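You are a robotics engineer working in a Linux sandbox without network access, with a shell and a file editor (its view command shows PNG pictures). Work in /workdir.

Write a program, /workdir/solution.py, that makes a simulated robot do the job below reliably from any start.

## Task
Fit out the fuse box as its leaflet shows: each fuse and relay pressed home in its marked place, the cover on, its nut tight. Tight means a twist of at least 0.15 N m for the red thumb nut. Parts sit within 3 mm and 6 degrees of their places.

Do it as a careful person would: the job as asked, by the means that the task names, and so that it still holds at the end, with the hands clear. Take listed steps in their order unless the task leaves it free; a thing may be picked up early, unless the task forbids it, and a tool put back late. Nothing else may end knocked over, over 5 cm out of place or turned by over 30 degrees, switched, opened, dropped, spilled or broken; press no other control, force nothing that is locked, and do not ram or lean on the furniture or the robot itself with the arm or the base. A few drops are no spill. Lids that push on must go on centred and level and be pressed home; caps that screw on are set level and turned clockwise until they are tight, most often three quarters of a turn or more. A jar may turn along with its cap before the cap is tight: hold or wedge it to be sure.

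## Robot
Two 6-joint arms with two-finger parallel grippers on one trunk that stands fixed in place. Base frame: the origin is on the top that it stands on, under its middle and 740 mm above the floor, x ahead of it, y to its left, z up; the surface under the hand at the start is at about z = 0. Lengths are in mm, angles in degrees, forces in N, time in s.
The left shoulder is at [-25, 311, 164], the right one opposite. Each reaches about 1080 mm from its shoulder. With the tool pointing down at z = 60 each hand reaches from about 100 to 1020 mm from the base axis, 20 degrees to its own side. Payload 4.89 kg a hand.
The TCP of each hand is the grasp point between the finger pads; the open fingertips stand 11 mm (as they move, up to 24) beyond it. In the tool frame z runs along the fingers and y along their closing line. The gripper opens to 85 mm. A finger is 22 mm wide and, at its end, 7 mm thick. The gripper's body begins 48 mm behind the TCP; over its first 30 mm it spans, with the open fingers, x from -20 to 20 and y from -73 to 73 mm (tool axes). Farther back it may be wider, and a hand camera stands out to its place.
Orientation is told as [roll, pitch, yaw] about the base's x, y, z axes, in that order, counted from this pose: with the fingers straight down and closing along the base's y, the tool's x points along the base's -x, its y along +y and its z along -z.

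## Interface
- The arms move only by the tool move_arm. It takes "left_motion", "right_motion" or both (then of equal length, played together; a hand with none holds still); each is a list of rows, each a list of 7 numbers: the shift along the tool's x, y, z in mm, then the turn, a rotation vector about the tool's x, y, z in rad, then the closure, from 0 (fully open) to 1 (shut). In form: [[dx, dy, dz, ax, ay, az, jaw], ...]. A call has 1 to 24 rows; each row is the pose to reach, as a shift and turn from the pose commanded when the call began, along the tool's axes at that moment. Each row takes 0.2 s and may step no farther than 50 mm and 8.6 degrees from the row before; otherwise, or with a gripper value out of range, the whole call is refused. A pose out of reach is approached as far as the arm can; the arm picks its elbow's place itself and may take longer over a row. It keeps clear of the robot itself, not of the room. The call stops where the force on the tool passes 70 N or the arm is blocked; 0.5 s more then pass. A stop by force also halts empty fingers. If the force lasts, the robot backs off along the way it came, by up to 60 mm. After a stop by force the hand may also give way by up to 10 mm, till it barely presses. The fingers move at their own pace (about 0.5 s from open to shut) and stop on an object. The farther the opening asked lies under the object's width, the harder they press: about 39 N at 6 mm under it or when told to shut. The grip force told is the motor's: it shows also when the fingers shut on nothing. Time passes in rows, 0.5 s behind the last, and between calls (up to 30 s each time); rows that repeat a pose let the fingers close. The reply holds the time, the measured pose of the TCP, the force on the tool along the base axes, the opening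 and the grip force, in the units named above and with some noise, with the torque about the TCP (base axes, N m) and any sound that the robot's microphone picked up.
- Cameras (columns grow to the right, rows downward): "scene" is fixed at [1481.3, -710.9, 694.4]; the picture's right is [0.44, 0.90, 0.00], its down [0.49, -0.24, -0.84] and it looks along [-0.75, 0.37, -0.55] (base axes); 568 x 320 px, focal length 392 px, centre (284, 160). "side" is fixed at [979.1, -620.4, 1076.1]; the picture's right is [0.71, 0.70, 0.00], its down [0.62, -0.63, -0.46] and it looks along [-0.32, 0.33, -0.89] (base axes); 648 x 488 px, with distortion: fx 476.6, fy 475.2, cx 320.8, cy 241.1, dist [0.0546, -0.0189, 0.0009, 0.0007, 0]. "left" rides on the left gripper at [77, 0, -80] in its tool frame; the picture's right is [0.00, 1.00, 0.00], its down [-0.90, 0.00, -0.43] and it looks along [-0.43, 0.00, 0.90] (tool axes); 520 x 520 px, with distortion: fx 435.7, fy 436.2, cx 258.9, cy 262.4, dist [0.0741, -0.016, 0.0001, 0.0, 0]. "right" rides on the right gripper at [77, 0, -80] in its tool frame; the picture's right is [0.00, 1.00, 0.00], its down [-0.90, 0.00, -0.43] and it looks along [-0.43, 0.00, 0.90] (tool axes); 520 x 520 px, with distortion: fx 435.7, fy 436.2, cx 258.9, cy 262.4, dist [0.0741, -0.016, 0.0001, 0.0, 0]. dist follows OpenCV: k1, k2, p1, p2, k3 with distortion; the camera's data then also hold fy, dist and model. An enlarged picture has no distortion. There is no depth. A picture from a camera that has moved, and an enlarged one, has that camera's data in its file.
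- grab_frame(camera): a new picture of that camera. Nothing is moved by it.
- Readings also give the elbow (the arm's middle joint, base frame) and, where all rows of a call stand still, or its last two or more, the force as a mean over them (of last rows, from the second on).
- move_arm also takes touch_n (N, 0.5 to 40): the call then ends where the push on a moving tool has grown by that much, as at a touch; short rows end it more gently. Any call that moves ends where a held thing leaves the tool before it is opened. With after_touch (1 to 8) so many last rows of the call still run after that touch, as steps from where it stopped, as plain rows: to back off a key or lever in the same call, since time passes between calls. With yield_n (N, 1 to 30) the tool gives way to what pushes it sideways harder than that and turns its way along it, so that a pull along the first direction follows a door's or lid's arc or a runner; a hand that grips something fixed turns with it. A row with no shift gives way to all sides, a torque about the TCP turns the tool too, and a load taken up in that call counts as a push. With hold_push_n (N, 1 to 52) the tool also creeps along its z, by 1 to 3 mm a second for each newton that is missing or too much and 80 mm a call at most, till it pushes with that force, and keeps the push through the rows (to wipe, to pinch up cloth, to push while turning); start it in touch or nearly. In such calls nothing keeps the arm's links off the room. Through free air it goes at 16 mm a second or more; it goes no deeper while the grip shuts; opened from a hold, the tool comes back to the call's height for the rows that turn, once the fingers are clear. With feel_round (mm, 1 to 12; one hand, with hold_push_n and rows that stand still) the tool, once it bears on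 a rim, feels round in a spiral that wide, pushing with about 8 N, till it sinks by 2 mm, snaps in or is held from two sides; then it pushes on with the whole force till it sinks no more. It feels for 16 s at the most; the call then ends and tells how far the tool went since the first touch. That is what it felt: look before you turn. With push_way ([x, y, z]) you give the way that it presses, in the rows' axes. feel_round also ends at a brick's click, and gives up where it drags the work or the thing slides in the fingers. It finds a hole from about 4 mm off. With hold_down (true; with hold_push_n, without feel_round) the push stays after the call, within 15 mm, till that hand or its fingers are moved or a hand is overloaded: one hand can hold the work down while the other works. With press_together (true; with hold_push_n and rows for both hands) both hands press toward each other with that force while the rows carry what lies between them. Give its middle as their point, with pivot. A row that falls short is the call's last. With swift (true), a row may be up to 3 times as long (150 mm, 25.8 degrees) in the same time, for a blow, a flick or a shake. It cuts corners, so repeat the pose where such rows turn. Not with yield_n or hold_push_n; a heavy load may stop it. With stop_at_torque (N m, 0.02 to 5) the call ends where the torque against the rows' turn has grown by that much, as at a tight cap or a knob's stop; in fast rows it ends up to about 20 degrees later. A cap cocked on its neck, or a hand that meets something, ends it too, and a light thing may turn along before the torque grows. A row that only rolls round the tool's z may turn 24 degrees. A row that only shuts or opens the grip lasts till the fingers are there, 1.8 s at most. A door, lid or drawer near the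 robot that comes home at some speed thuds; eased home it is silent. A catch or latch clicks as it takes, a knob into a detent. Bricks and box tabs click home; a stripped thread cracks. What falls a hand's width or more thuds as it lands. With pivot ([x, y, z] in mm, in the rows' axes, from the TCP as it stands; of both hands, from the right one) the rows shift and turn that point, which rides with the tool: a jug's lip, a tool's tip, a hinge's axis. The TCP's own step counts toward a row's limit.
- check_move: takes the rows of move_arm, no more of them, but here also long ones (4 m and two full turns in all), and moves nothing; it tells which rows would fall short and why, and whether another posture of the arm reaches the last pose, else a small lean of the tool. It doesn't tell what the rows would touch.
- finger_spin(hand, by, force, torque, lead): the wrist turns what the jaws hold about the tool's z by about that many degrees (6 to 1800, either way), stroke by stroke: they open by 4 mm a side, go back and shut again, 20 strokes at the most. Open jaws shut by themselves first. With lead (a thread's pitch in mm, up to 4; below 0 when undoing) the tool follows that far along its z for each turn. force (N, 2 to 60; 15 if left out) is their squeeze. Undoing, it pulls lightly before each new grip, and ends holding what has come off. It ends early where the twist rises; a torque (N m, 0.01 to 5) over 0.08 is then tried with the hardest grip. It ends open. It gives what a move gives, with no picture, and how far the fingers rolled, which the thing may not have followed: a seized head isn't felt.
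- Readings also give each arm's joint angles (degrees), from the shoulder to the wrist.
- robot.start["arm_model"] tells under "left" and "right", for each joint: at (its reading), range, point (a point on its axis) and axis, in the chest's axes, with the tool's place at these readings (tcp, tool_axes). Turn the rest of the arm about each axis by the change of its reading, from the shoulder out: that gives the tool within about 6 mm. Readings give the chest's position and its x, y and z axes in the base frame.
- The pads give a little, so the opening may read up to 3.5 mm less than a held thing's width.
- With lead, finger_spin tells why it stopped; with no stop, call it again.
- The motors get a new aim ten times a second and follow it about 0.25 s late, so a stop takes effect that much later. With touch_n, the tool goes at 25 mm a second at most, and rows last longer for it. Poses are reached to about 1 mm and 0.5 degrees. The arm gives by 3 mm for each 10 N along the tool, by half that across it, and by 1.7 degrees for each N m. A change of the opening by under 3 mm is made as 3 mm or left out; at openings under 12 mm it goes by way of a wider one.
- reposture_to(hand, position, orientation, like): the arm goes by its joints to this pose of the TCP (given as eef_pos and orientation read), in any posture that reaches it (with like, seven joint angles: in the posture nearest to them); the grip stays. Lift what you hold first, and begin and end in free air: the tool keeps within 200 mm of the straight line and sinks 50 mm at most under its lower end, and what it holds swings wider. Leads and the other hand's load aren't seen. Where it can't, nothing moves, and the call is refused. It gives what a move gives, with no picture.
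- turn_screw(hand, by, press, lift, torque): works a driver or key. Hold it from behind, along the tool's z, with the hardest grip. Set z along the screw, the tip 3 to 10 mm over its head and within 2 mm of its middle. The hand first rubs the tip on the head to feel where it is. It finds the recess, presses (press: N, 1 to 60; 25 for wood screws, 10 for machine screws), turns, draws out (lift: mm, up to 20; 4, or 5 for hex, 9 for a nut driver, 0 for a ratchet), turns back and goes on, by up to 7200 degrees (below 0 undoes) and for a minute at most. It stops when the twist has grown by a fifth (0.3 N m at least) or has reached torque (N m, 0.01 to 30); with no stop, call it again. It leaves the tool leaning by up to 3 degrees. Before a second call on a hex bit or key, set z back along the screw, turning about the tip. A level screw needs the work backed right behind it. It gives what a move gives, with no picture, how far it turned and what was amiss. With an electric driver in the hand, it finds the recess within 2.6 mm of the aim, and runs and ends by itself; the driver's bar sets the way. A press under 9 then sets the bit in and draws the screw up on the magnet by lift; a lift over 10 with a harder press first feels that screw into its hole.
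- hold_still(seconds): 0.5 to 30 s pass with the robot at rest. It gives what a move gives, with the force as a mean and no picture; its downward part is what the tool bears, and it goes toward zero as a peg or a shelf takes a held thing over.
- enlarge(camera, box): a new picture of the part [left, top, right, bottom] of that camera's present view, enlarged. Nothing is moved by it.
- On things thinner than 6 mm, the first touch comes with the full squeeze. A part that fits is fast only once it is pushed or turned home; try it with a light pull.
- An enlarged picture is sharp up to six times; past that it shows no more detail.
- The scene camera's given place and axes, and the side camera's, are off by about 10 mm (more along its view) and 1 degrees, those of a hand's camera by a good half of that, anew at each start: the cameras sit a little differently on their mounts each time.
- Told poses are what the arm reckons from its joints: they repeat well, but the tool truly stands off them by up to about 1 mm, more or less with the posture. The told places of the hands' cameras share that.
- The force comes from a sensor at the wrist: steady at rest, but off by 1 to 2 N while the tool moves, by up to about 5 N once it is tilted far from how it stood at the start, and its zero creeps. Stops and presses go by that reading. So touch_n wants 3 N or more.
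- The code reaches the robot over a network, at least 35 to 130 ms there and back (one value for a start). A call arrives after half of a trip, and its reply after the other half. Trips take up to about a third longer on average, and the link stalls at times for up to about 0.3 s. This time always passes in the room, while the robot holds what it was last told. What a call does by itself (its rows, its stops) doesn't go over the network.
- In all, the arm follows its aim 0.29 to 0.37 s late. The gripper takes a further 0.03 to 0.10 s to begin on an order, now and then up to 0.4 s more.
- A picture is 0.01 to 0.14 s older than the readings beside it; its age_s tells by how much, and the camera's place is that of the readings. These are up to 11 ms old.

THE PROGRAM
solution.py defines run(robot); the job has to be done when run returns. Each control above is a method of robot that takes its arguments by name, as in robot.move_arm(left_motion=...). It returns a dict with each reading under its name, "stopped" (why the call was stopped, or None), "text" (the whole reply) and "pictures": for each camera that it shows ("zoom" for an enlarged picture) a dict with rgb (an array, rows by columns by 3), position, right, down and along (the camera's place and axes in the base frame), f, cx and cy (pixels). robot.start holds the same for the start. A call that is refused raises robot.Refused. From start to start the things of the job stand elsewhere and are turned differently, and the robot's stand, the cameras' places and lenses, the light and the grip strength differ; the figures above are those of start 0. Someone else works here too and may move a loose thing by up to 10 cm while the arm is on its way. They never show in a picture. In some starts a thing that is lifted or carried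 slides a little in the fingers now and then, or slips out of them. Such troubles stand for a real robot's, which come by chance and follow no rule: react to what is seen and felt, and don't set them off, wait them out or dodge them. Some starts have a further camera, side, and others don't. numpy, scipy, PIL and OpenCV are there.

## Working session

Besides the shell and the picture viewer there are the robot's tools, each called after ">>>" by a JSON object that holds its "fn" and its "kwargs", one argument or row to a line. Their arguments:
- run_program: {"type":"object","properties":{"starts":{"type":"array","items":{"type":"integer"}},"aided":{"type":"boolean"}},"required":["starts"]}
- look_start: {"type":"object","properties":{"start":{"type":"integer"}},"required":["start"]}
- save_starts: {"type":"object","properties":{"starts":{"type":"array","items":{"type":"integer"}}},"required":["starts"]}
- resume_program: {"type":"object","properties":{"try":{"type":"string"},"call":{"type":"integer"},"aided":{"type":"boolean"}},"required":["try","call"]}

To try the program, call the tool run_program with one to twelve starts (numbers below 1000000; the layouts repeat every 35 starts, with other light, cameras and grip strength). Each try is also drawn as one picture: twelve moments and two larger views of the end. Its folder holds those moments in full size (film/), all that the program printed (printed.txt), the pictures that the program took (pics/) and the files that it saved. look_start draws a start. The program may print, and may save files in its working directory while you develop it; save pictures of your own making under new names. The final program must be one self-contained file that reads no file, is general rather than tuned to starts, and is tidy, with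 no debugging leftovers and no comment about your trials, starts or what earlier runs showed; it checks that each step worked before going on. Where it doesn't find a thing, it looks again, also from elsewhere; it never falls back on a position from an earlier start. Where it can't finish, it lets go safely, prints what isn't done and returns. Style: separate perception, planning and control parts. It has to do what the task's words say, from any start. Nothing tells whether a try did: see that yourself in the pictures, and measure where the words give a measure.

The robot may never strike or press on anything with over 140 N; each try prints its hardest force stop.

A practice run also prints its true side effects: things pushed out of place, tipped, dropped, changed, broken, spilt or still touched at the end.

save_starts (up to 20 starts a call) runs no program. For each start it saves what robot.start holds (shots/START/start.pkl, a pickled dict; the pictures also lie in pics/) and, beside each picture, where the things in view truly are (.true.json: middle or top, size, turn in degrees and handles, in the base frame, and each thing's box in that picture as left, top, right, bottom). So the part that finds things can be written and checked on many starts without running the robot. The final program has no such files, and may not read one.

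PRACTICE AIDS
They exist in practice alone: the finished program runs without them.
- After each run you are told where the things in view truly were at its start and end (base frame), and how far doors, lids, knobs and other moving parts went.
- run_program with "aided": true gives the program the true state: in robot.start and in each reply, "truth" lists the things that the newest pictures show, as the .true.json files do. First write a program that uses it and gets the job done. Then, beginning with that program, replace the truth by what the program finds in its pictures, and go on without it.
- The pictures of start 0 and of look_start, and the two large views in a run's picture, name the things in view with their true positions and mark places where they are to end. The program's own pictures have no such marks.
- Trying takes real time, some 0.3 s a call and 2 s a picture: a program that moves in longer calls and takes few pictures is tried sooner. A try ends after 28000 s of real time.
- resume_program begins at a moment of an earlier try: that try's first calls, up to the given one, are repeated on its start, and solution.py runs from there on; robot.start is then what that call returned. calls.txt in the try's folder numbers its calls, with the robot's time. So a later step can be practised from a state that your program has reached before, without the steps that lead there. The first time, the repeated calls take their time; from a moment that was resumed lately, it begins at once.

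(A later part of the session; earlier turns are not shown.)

View /tmp/sheet_300.png

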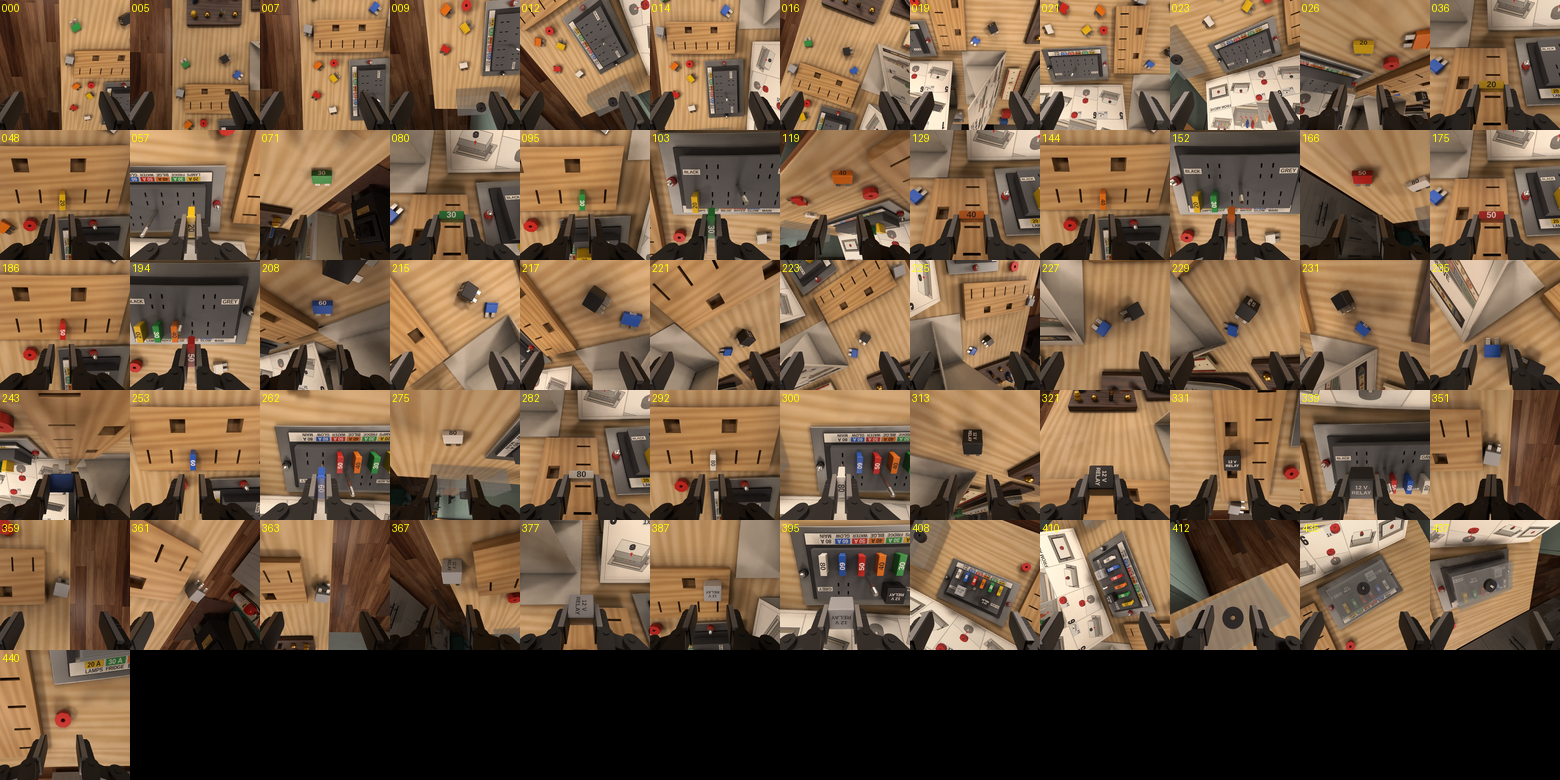

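View /tmp/sheet_401.png

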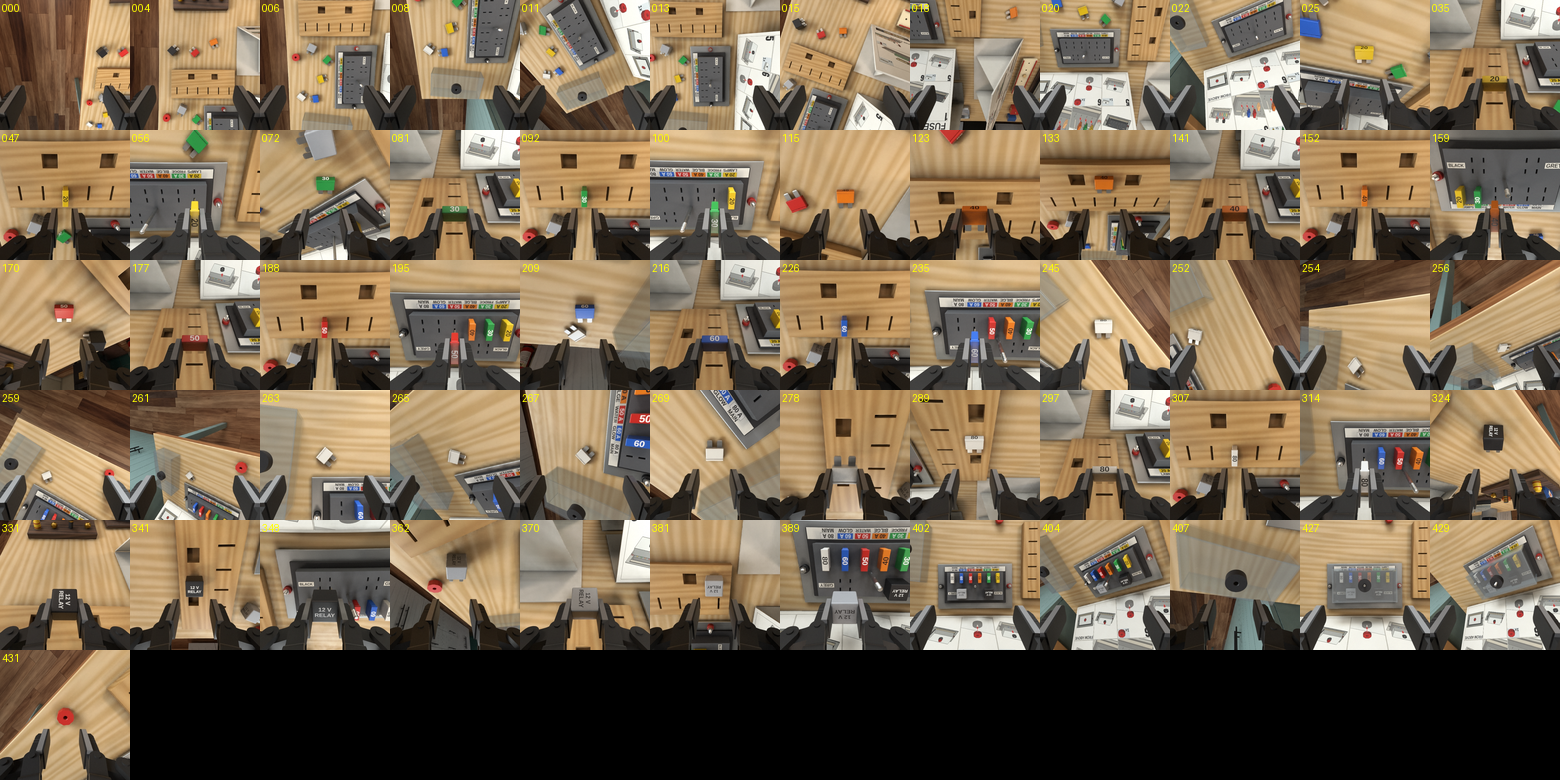

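View /tmp/sheet_502.png

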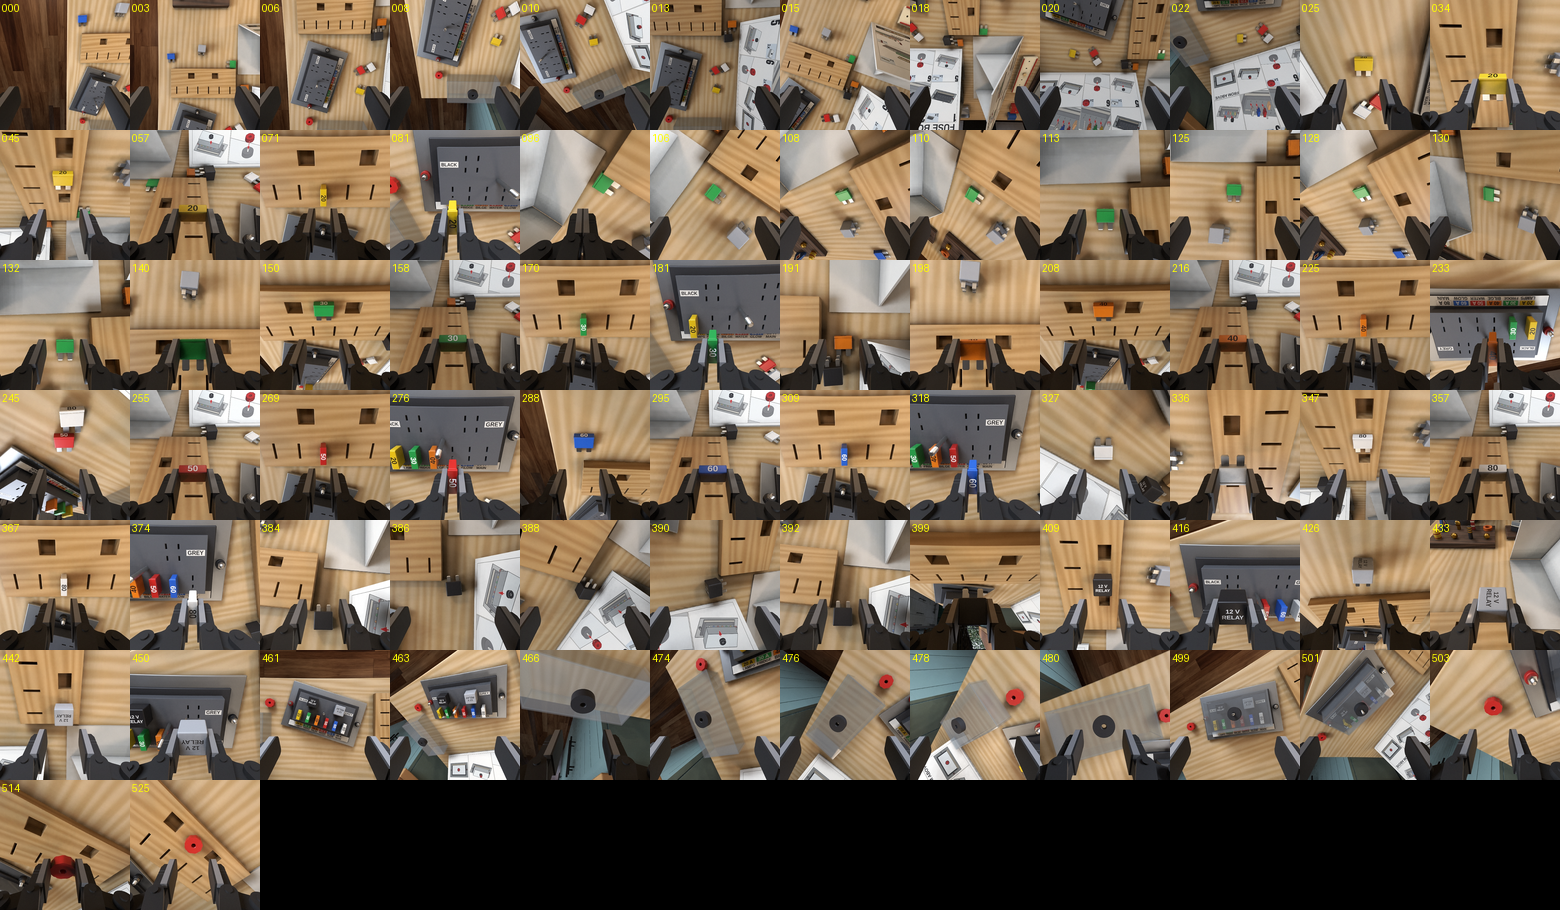

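View /tmp/sheet_603.png

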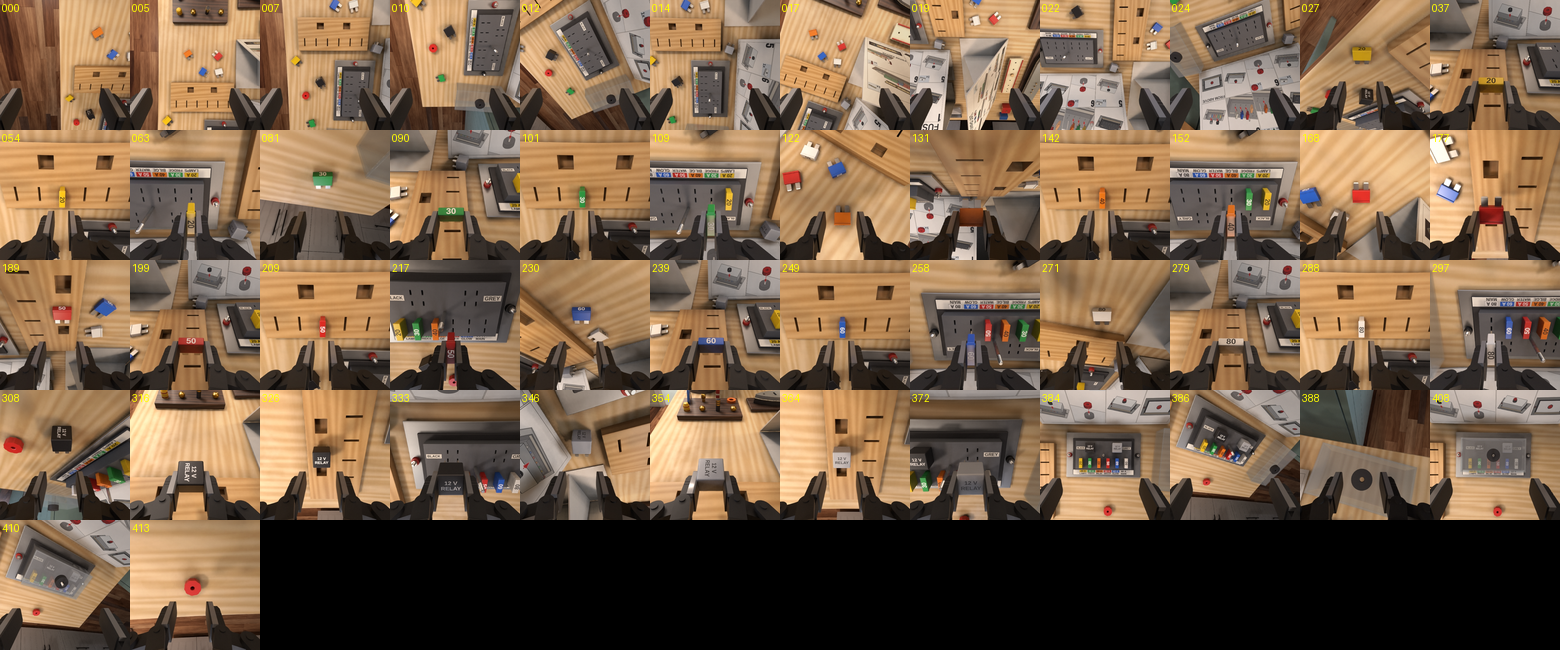

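View /tmp/sheet_704.png

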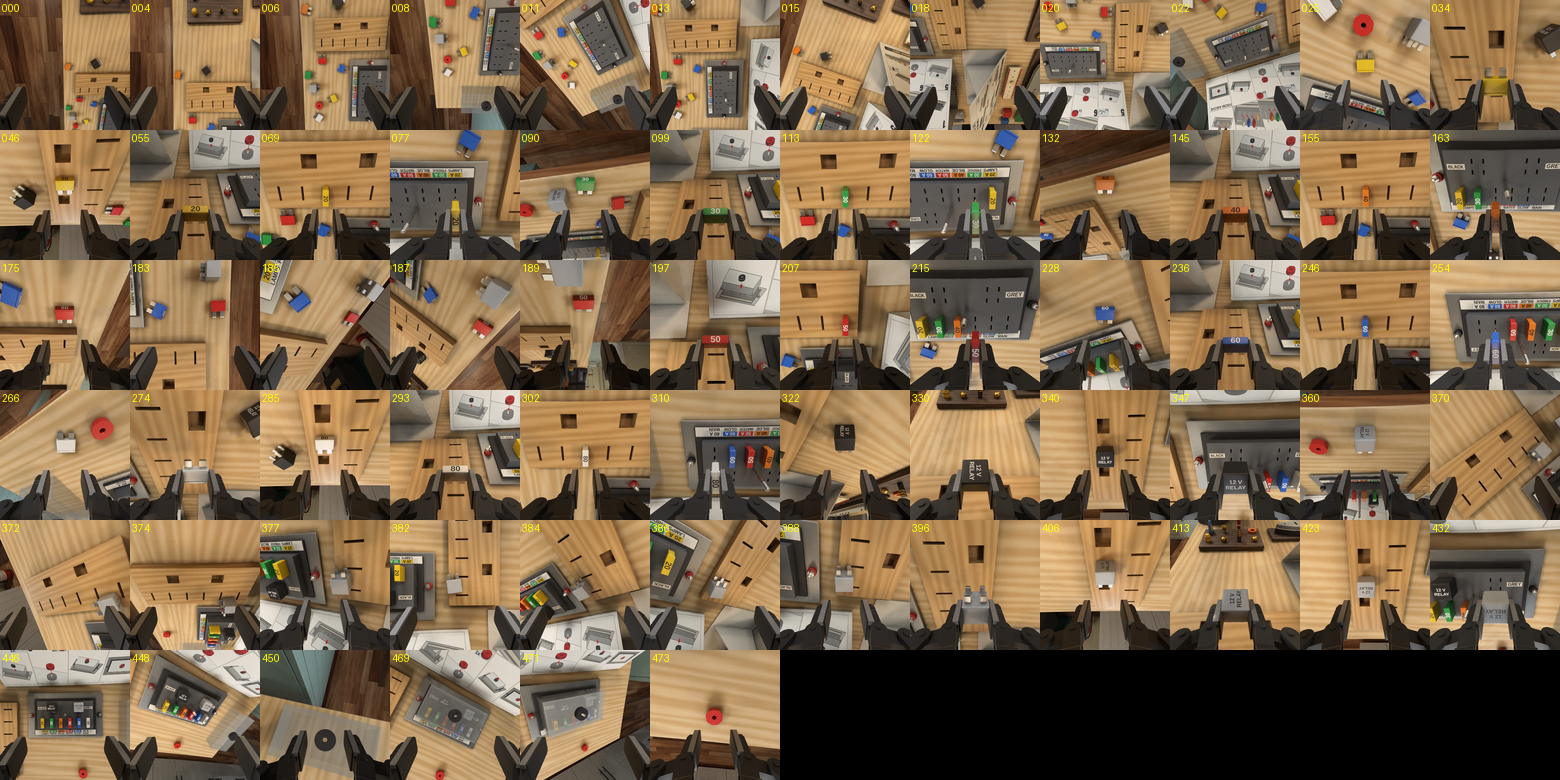

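View /tmp/sheet_805.png

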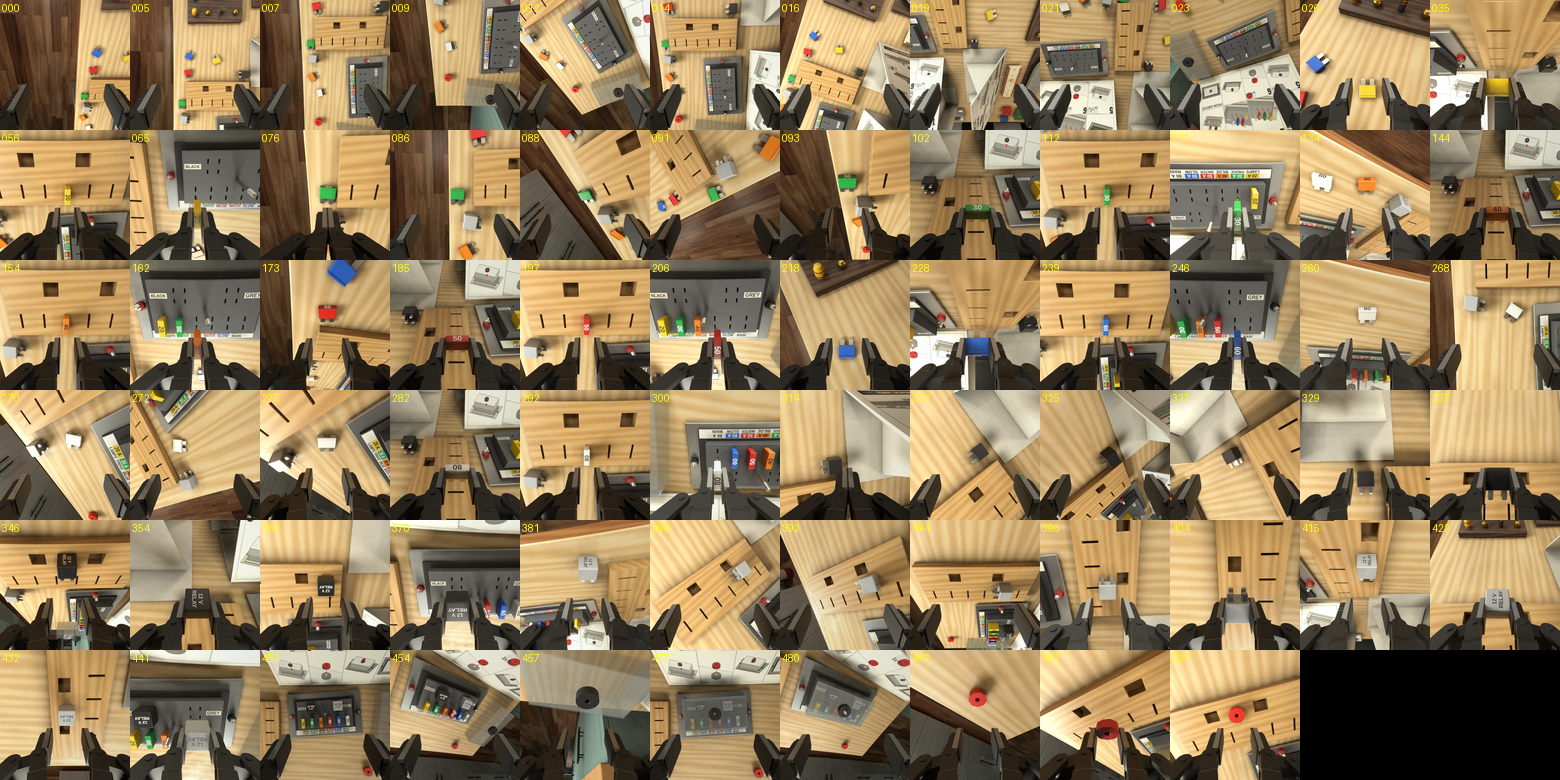

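View /tmp/sheet_1007.png

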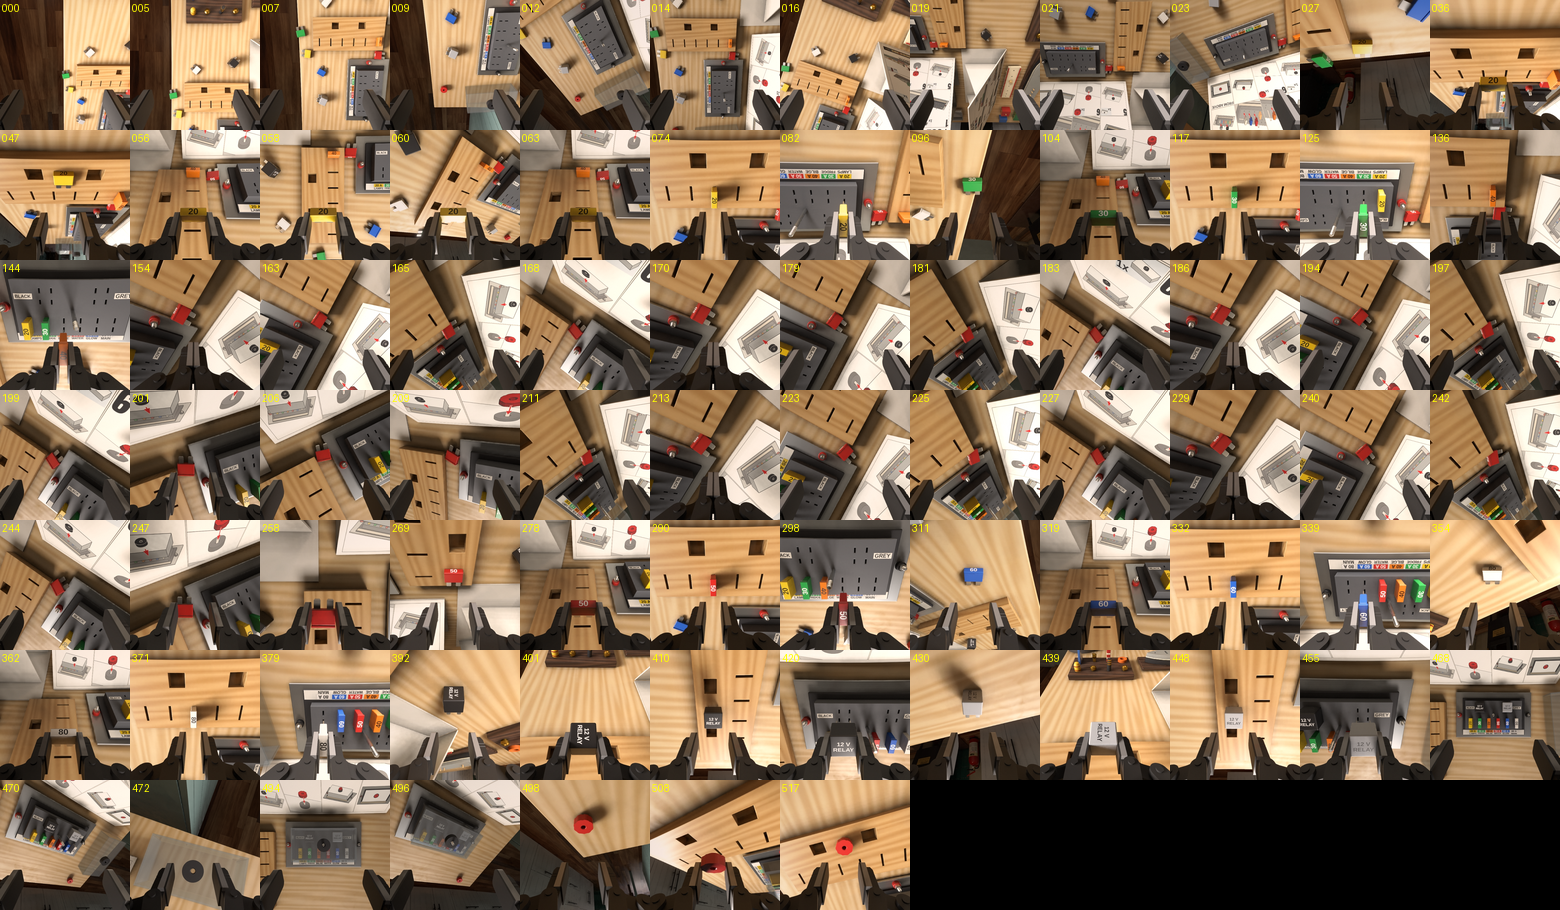

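View /tmp/sheet_1108.png

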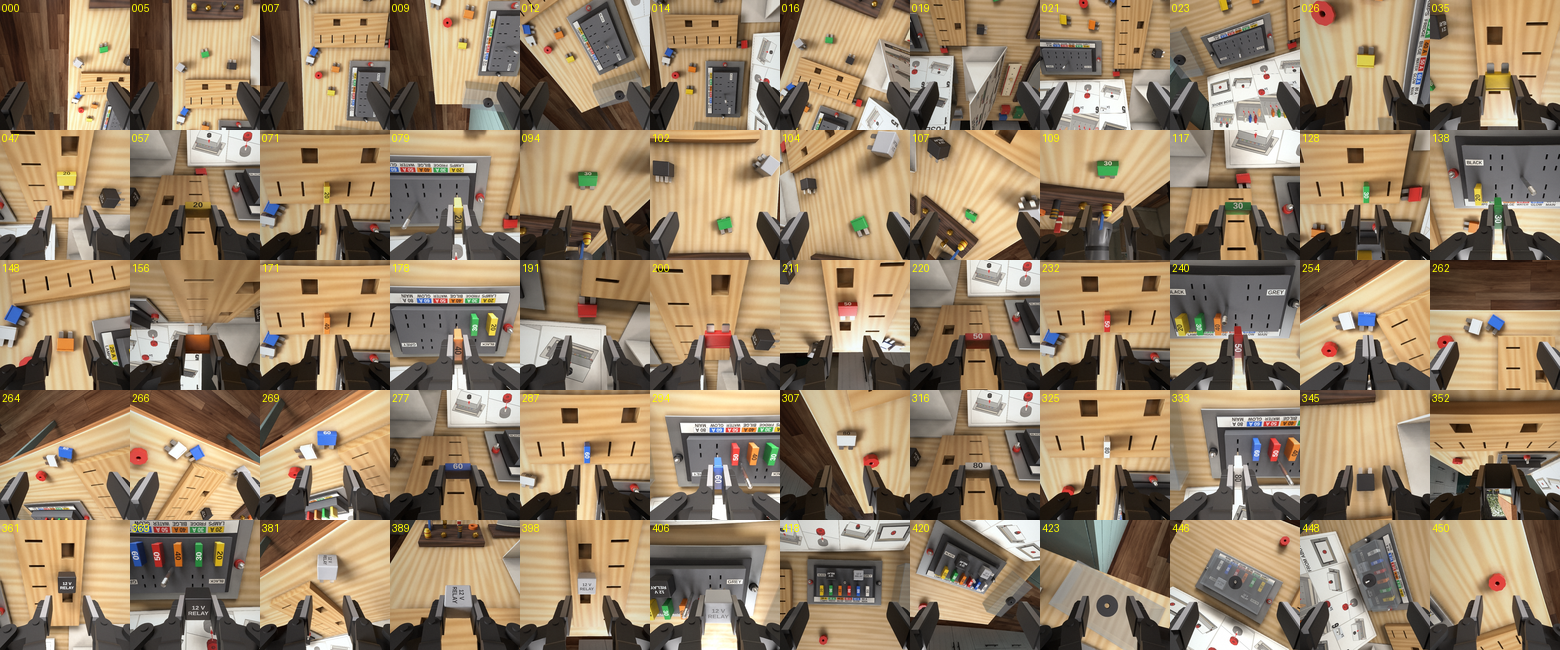

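View /tmp/sheet_1209.png

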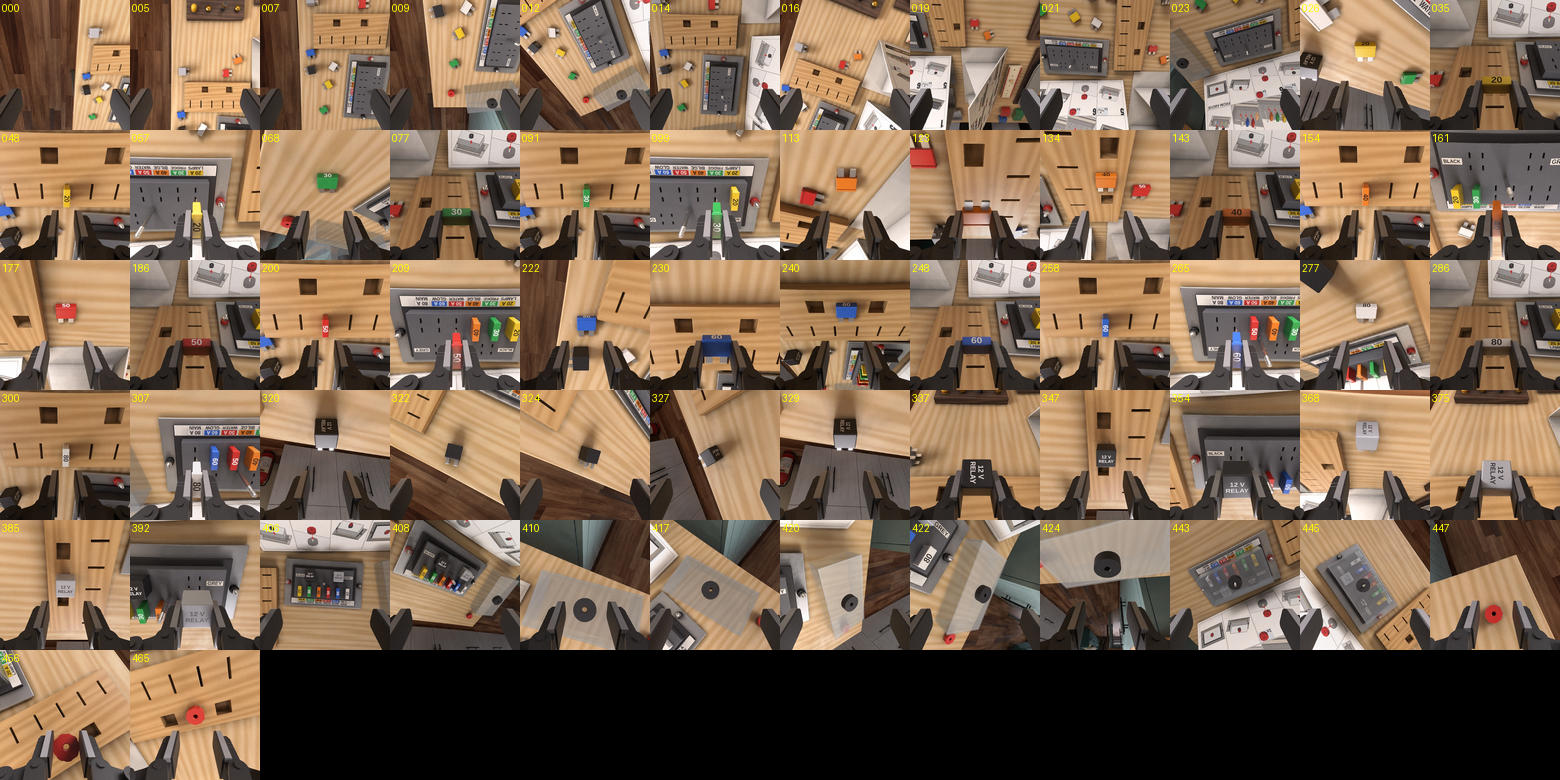

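```bash
cd /workdir && cmp solution.py runs/039_start1209/solution.py && echo "identical to the tested file"; grep -n -E "^(import|from) " solution.py; grep -n -i -E "open\(|pickle|np\.load|imread|imwrite|\.save|truth|TODO|debug|trial[^s]|start [0-9]" solution.py; grep -n "print(" solution.py; python3 -m pyflakes solution.py 2>&1 | head
```

```text
identical to the tested file
11:import itertools
12:from collections import namedtuple
13:from functools import lru_cache
15:import cv2
16:import numpy as np
17:from numpy.linalg import inv, norm
18:from scipy.optimize import least_squares
19:from scipy.spatial import cKDTree
20:from scipy.spatial.transform import Rotation
738:    def matches(trial):
739:        return matches_near(views, pattern, trial, 3)
741:    def slot_count(trial):
742:        return sum(len(match.points) for match in matches(trial))
749:        trials += [whole.refine(trial, sliding(5, 4), 6.0, 1.5).frame
750:                   for trial in frames[np.argsort(-whole.rate(frames, 7.0))[:3]]]
751:    best = max((whole.refine(trial, sliding(1.5, 0.8), 2.0, 0.6) for trial in trials),
808:    trials = [matches_near(views, STAND_SLOTS, trial, 3) for trial in (frame, find_stand(views)) if trial is not None]
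871:            for trial in coarse[np.argsort(-ratings)[:6]]:
873:                    trials = trial + lattice(*[np.arange(-3, 4)] * 3) * reach * (0.6, 0.6, 0.15)
875:                    trial = trials[rated > rated.max() - 0.3].mean(0)
876:                options.append((rated.max(), *trial))
877:            rating, *trial = max(options)
880:            ways = [flat_pose(*trial) @ flat_pose(0, 0, way) for way in (0, 180)]
2290:                print(f"Broken off: {setback}.")
2293:                print(f"Not done: the {part.name} ({self.troubles.get(part.name, 'its turn never came')}).")
python3.13: No module named pyflakes
```

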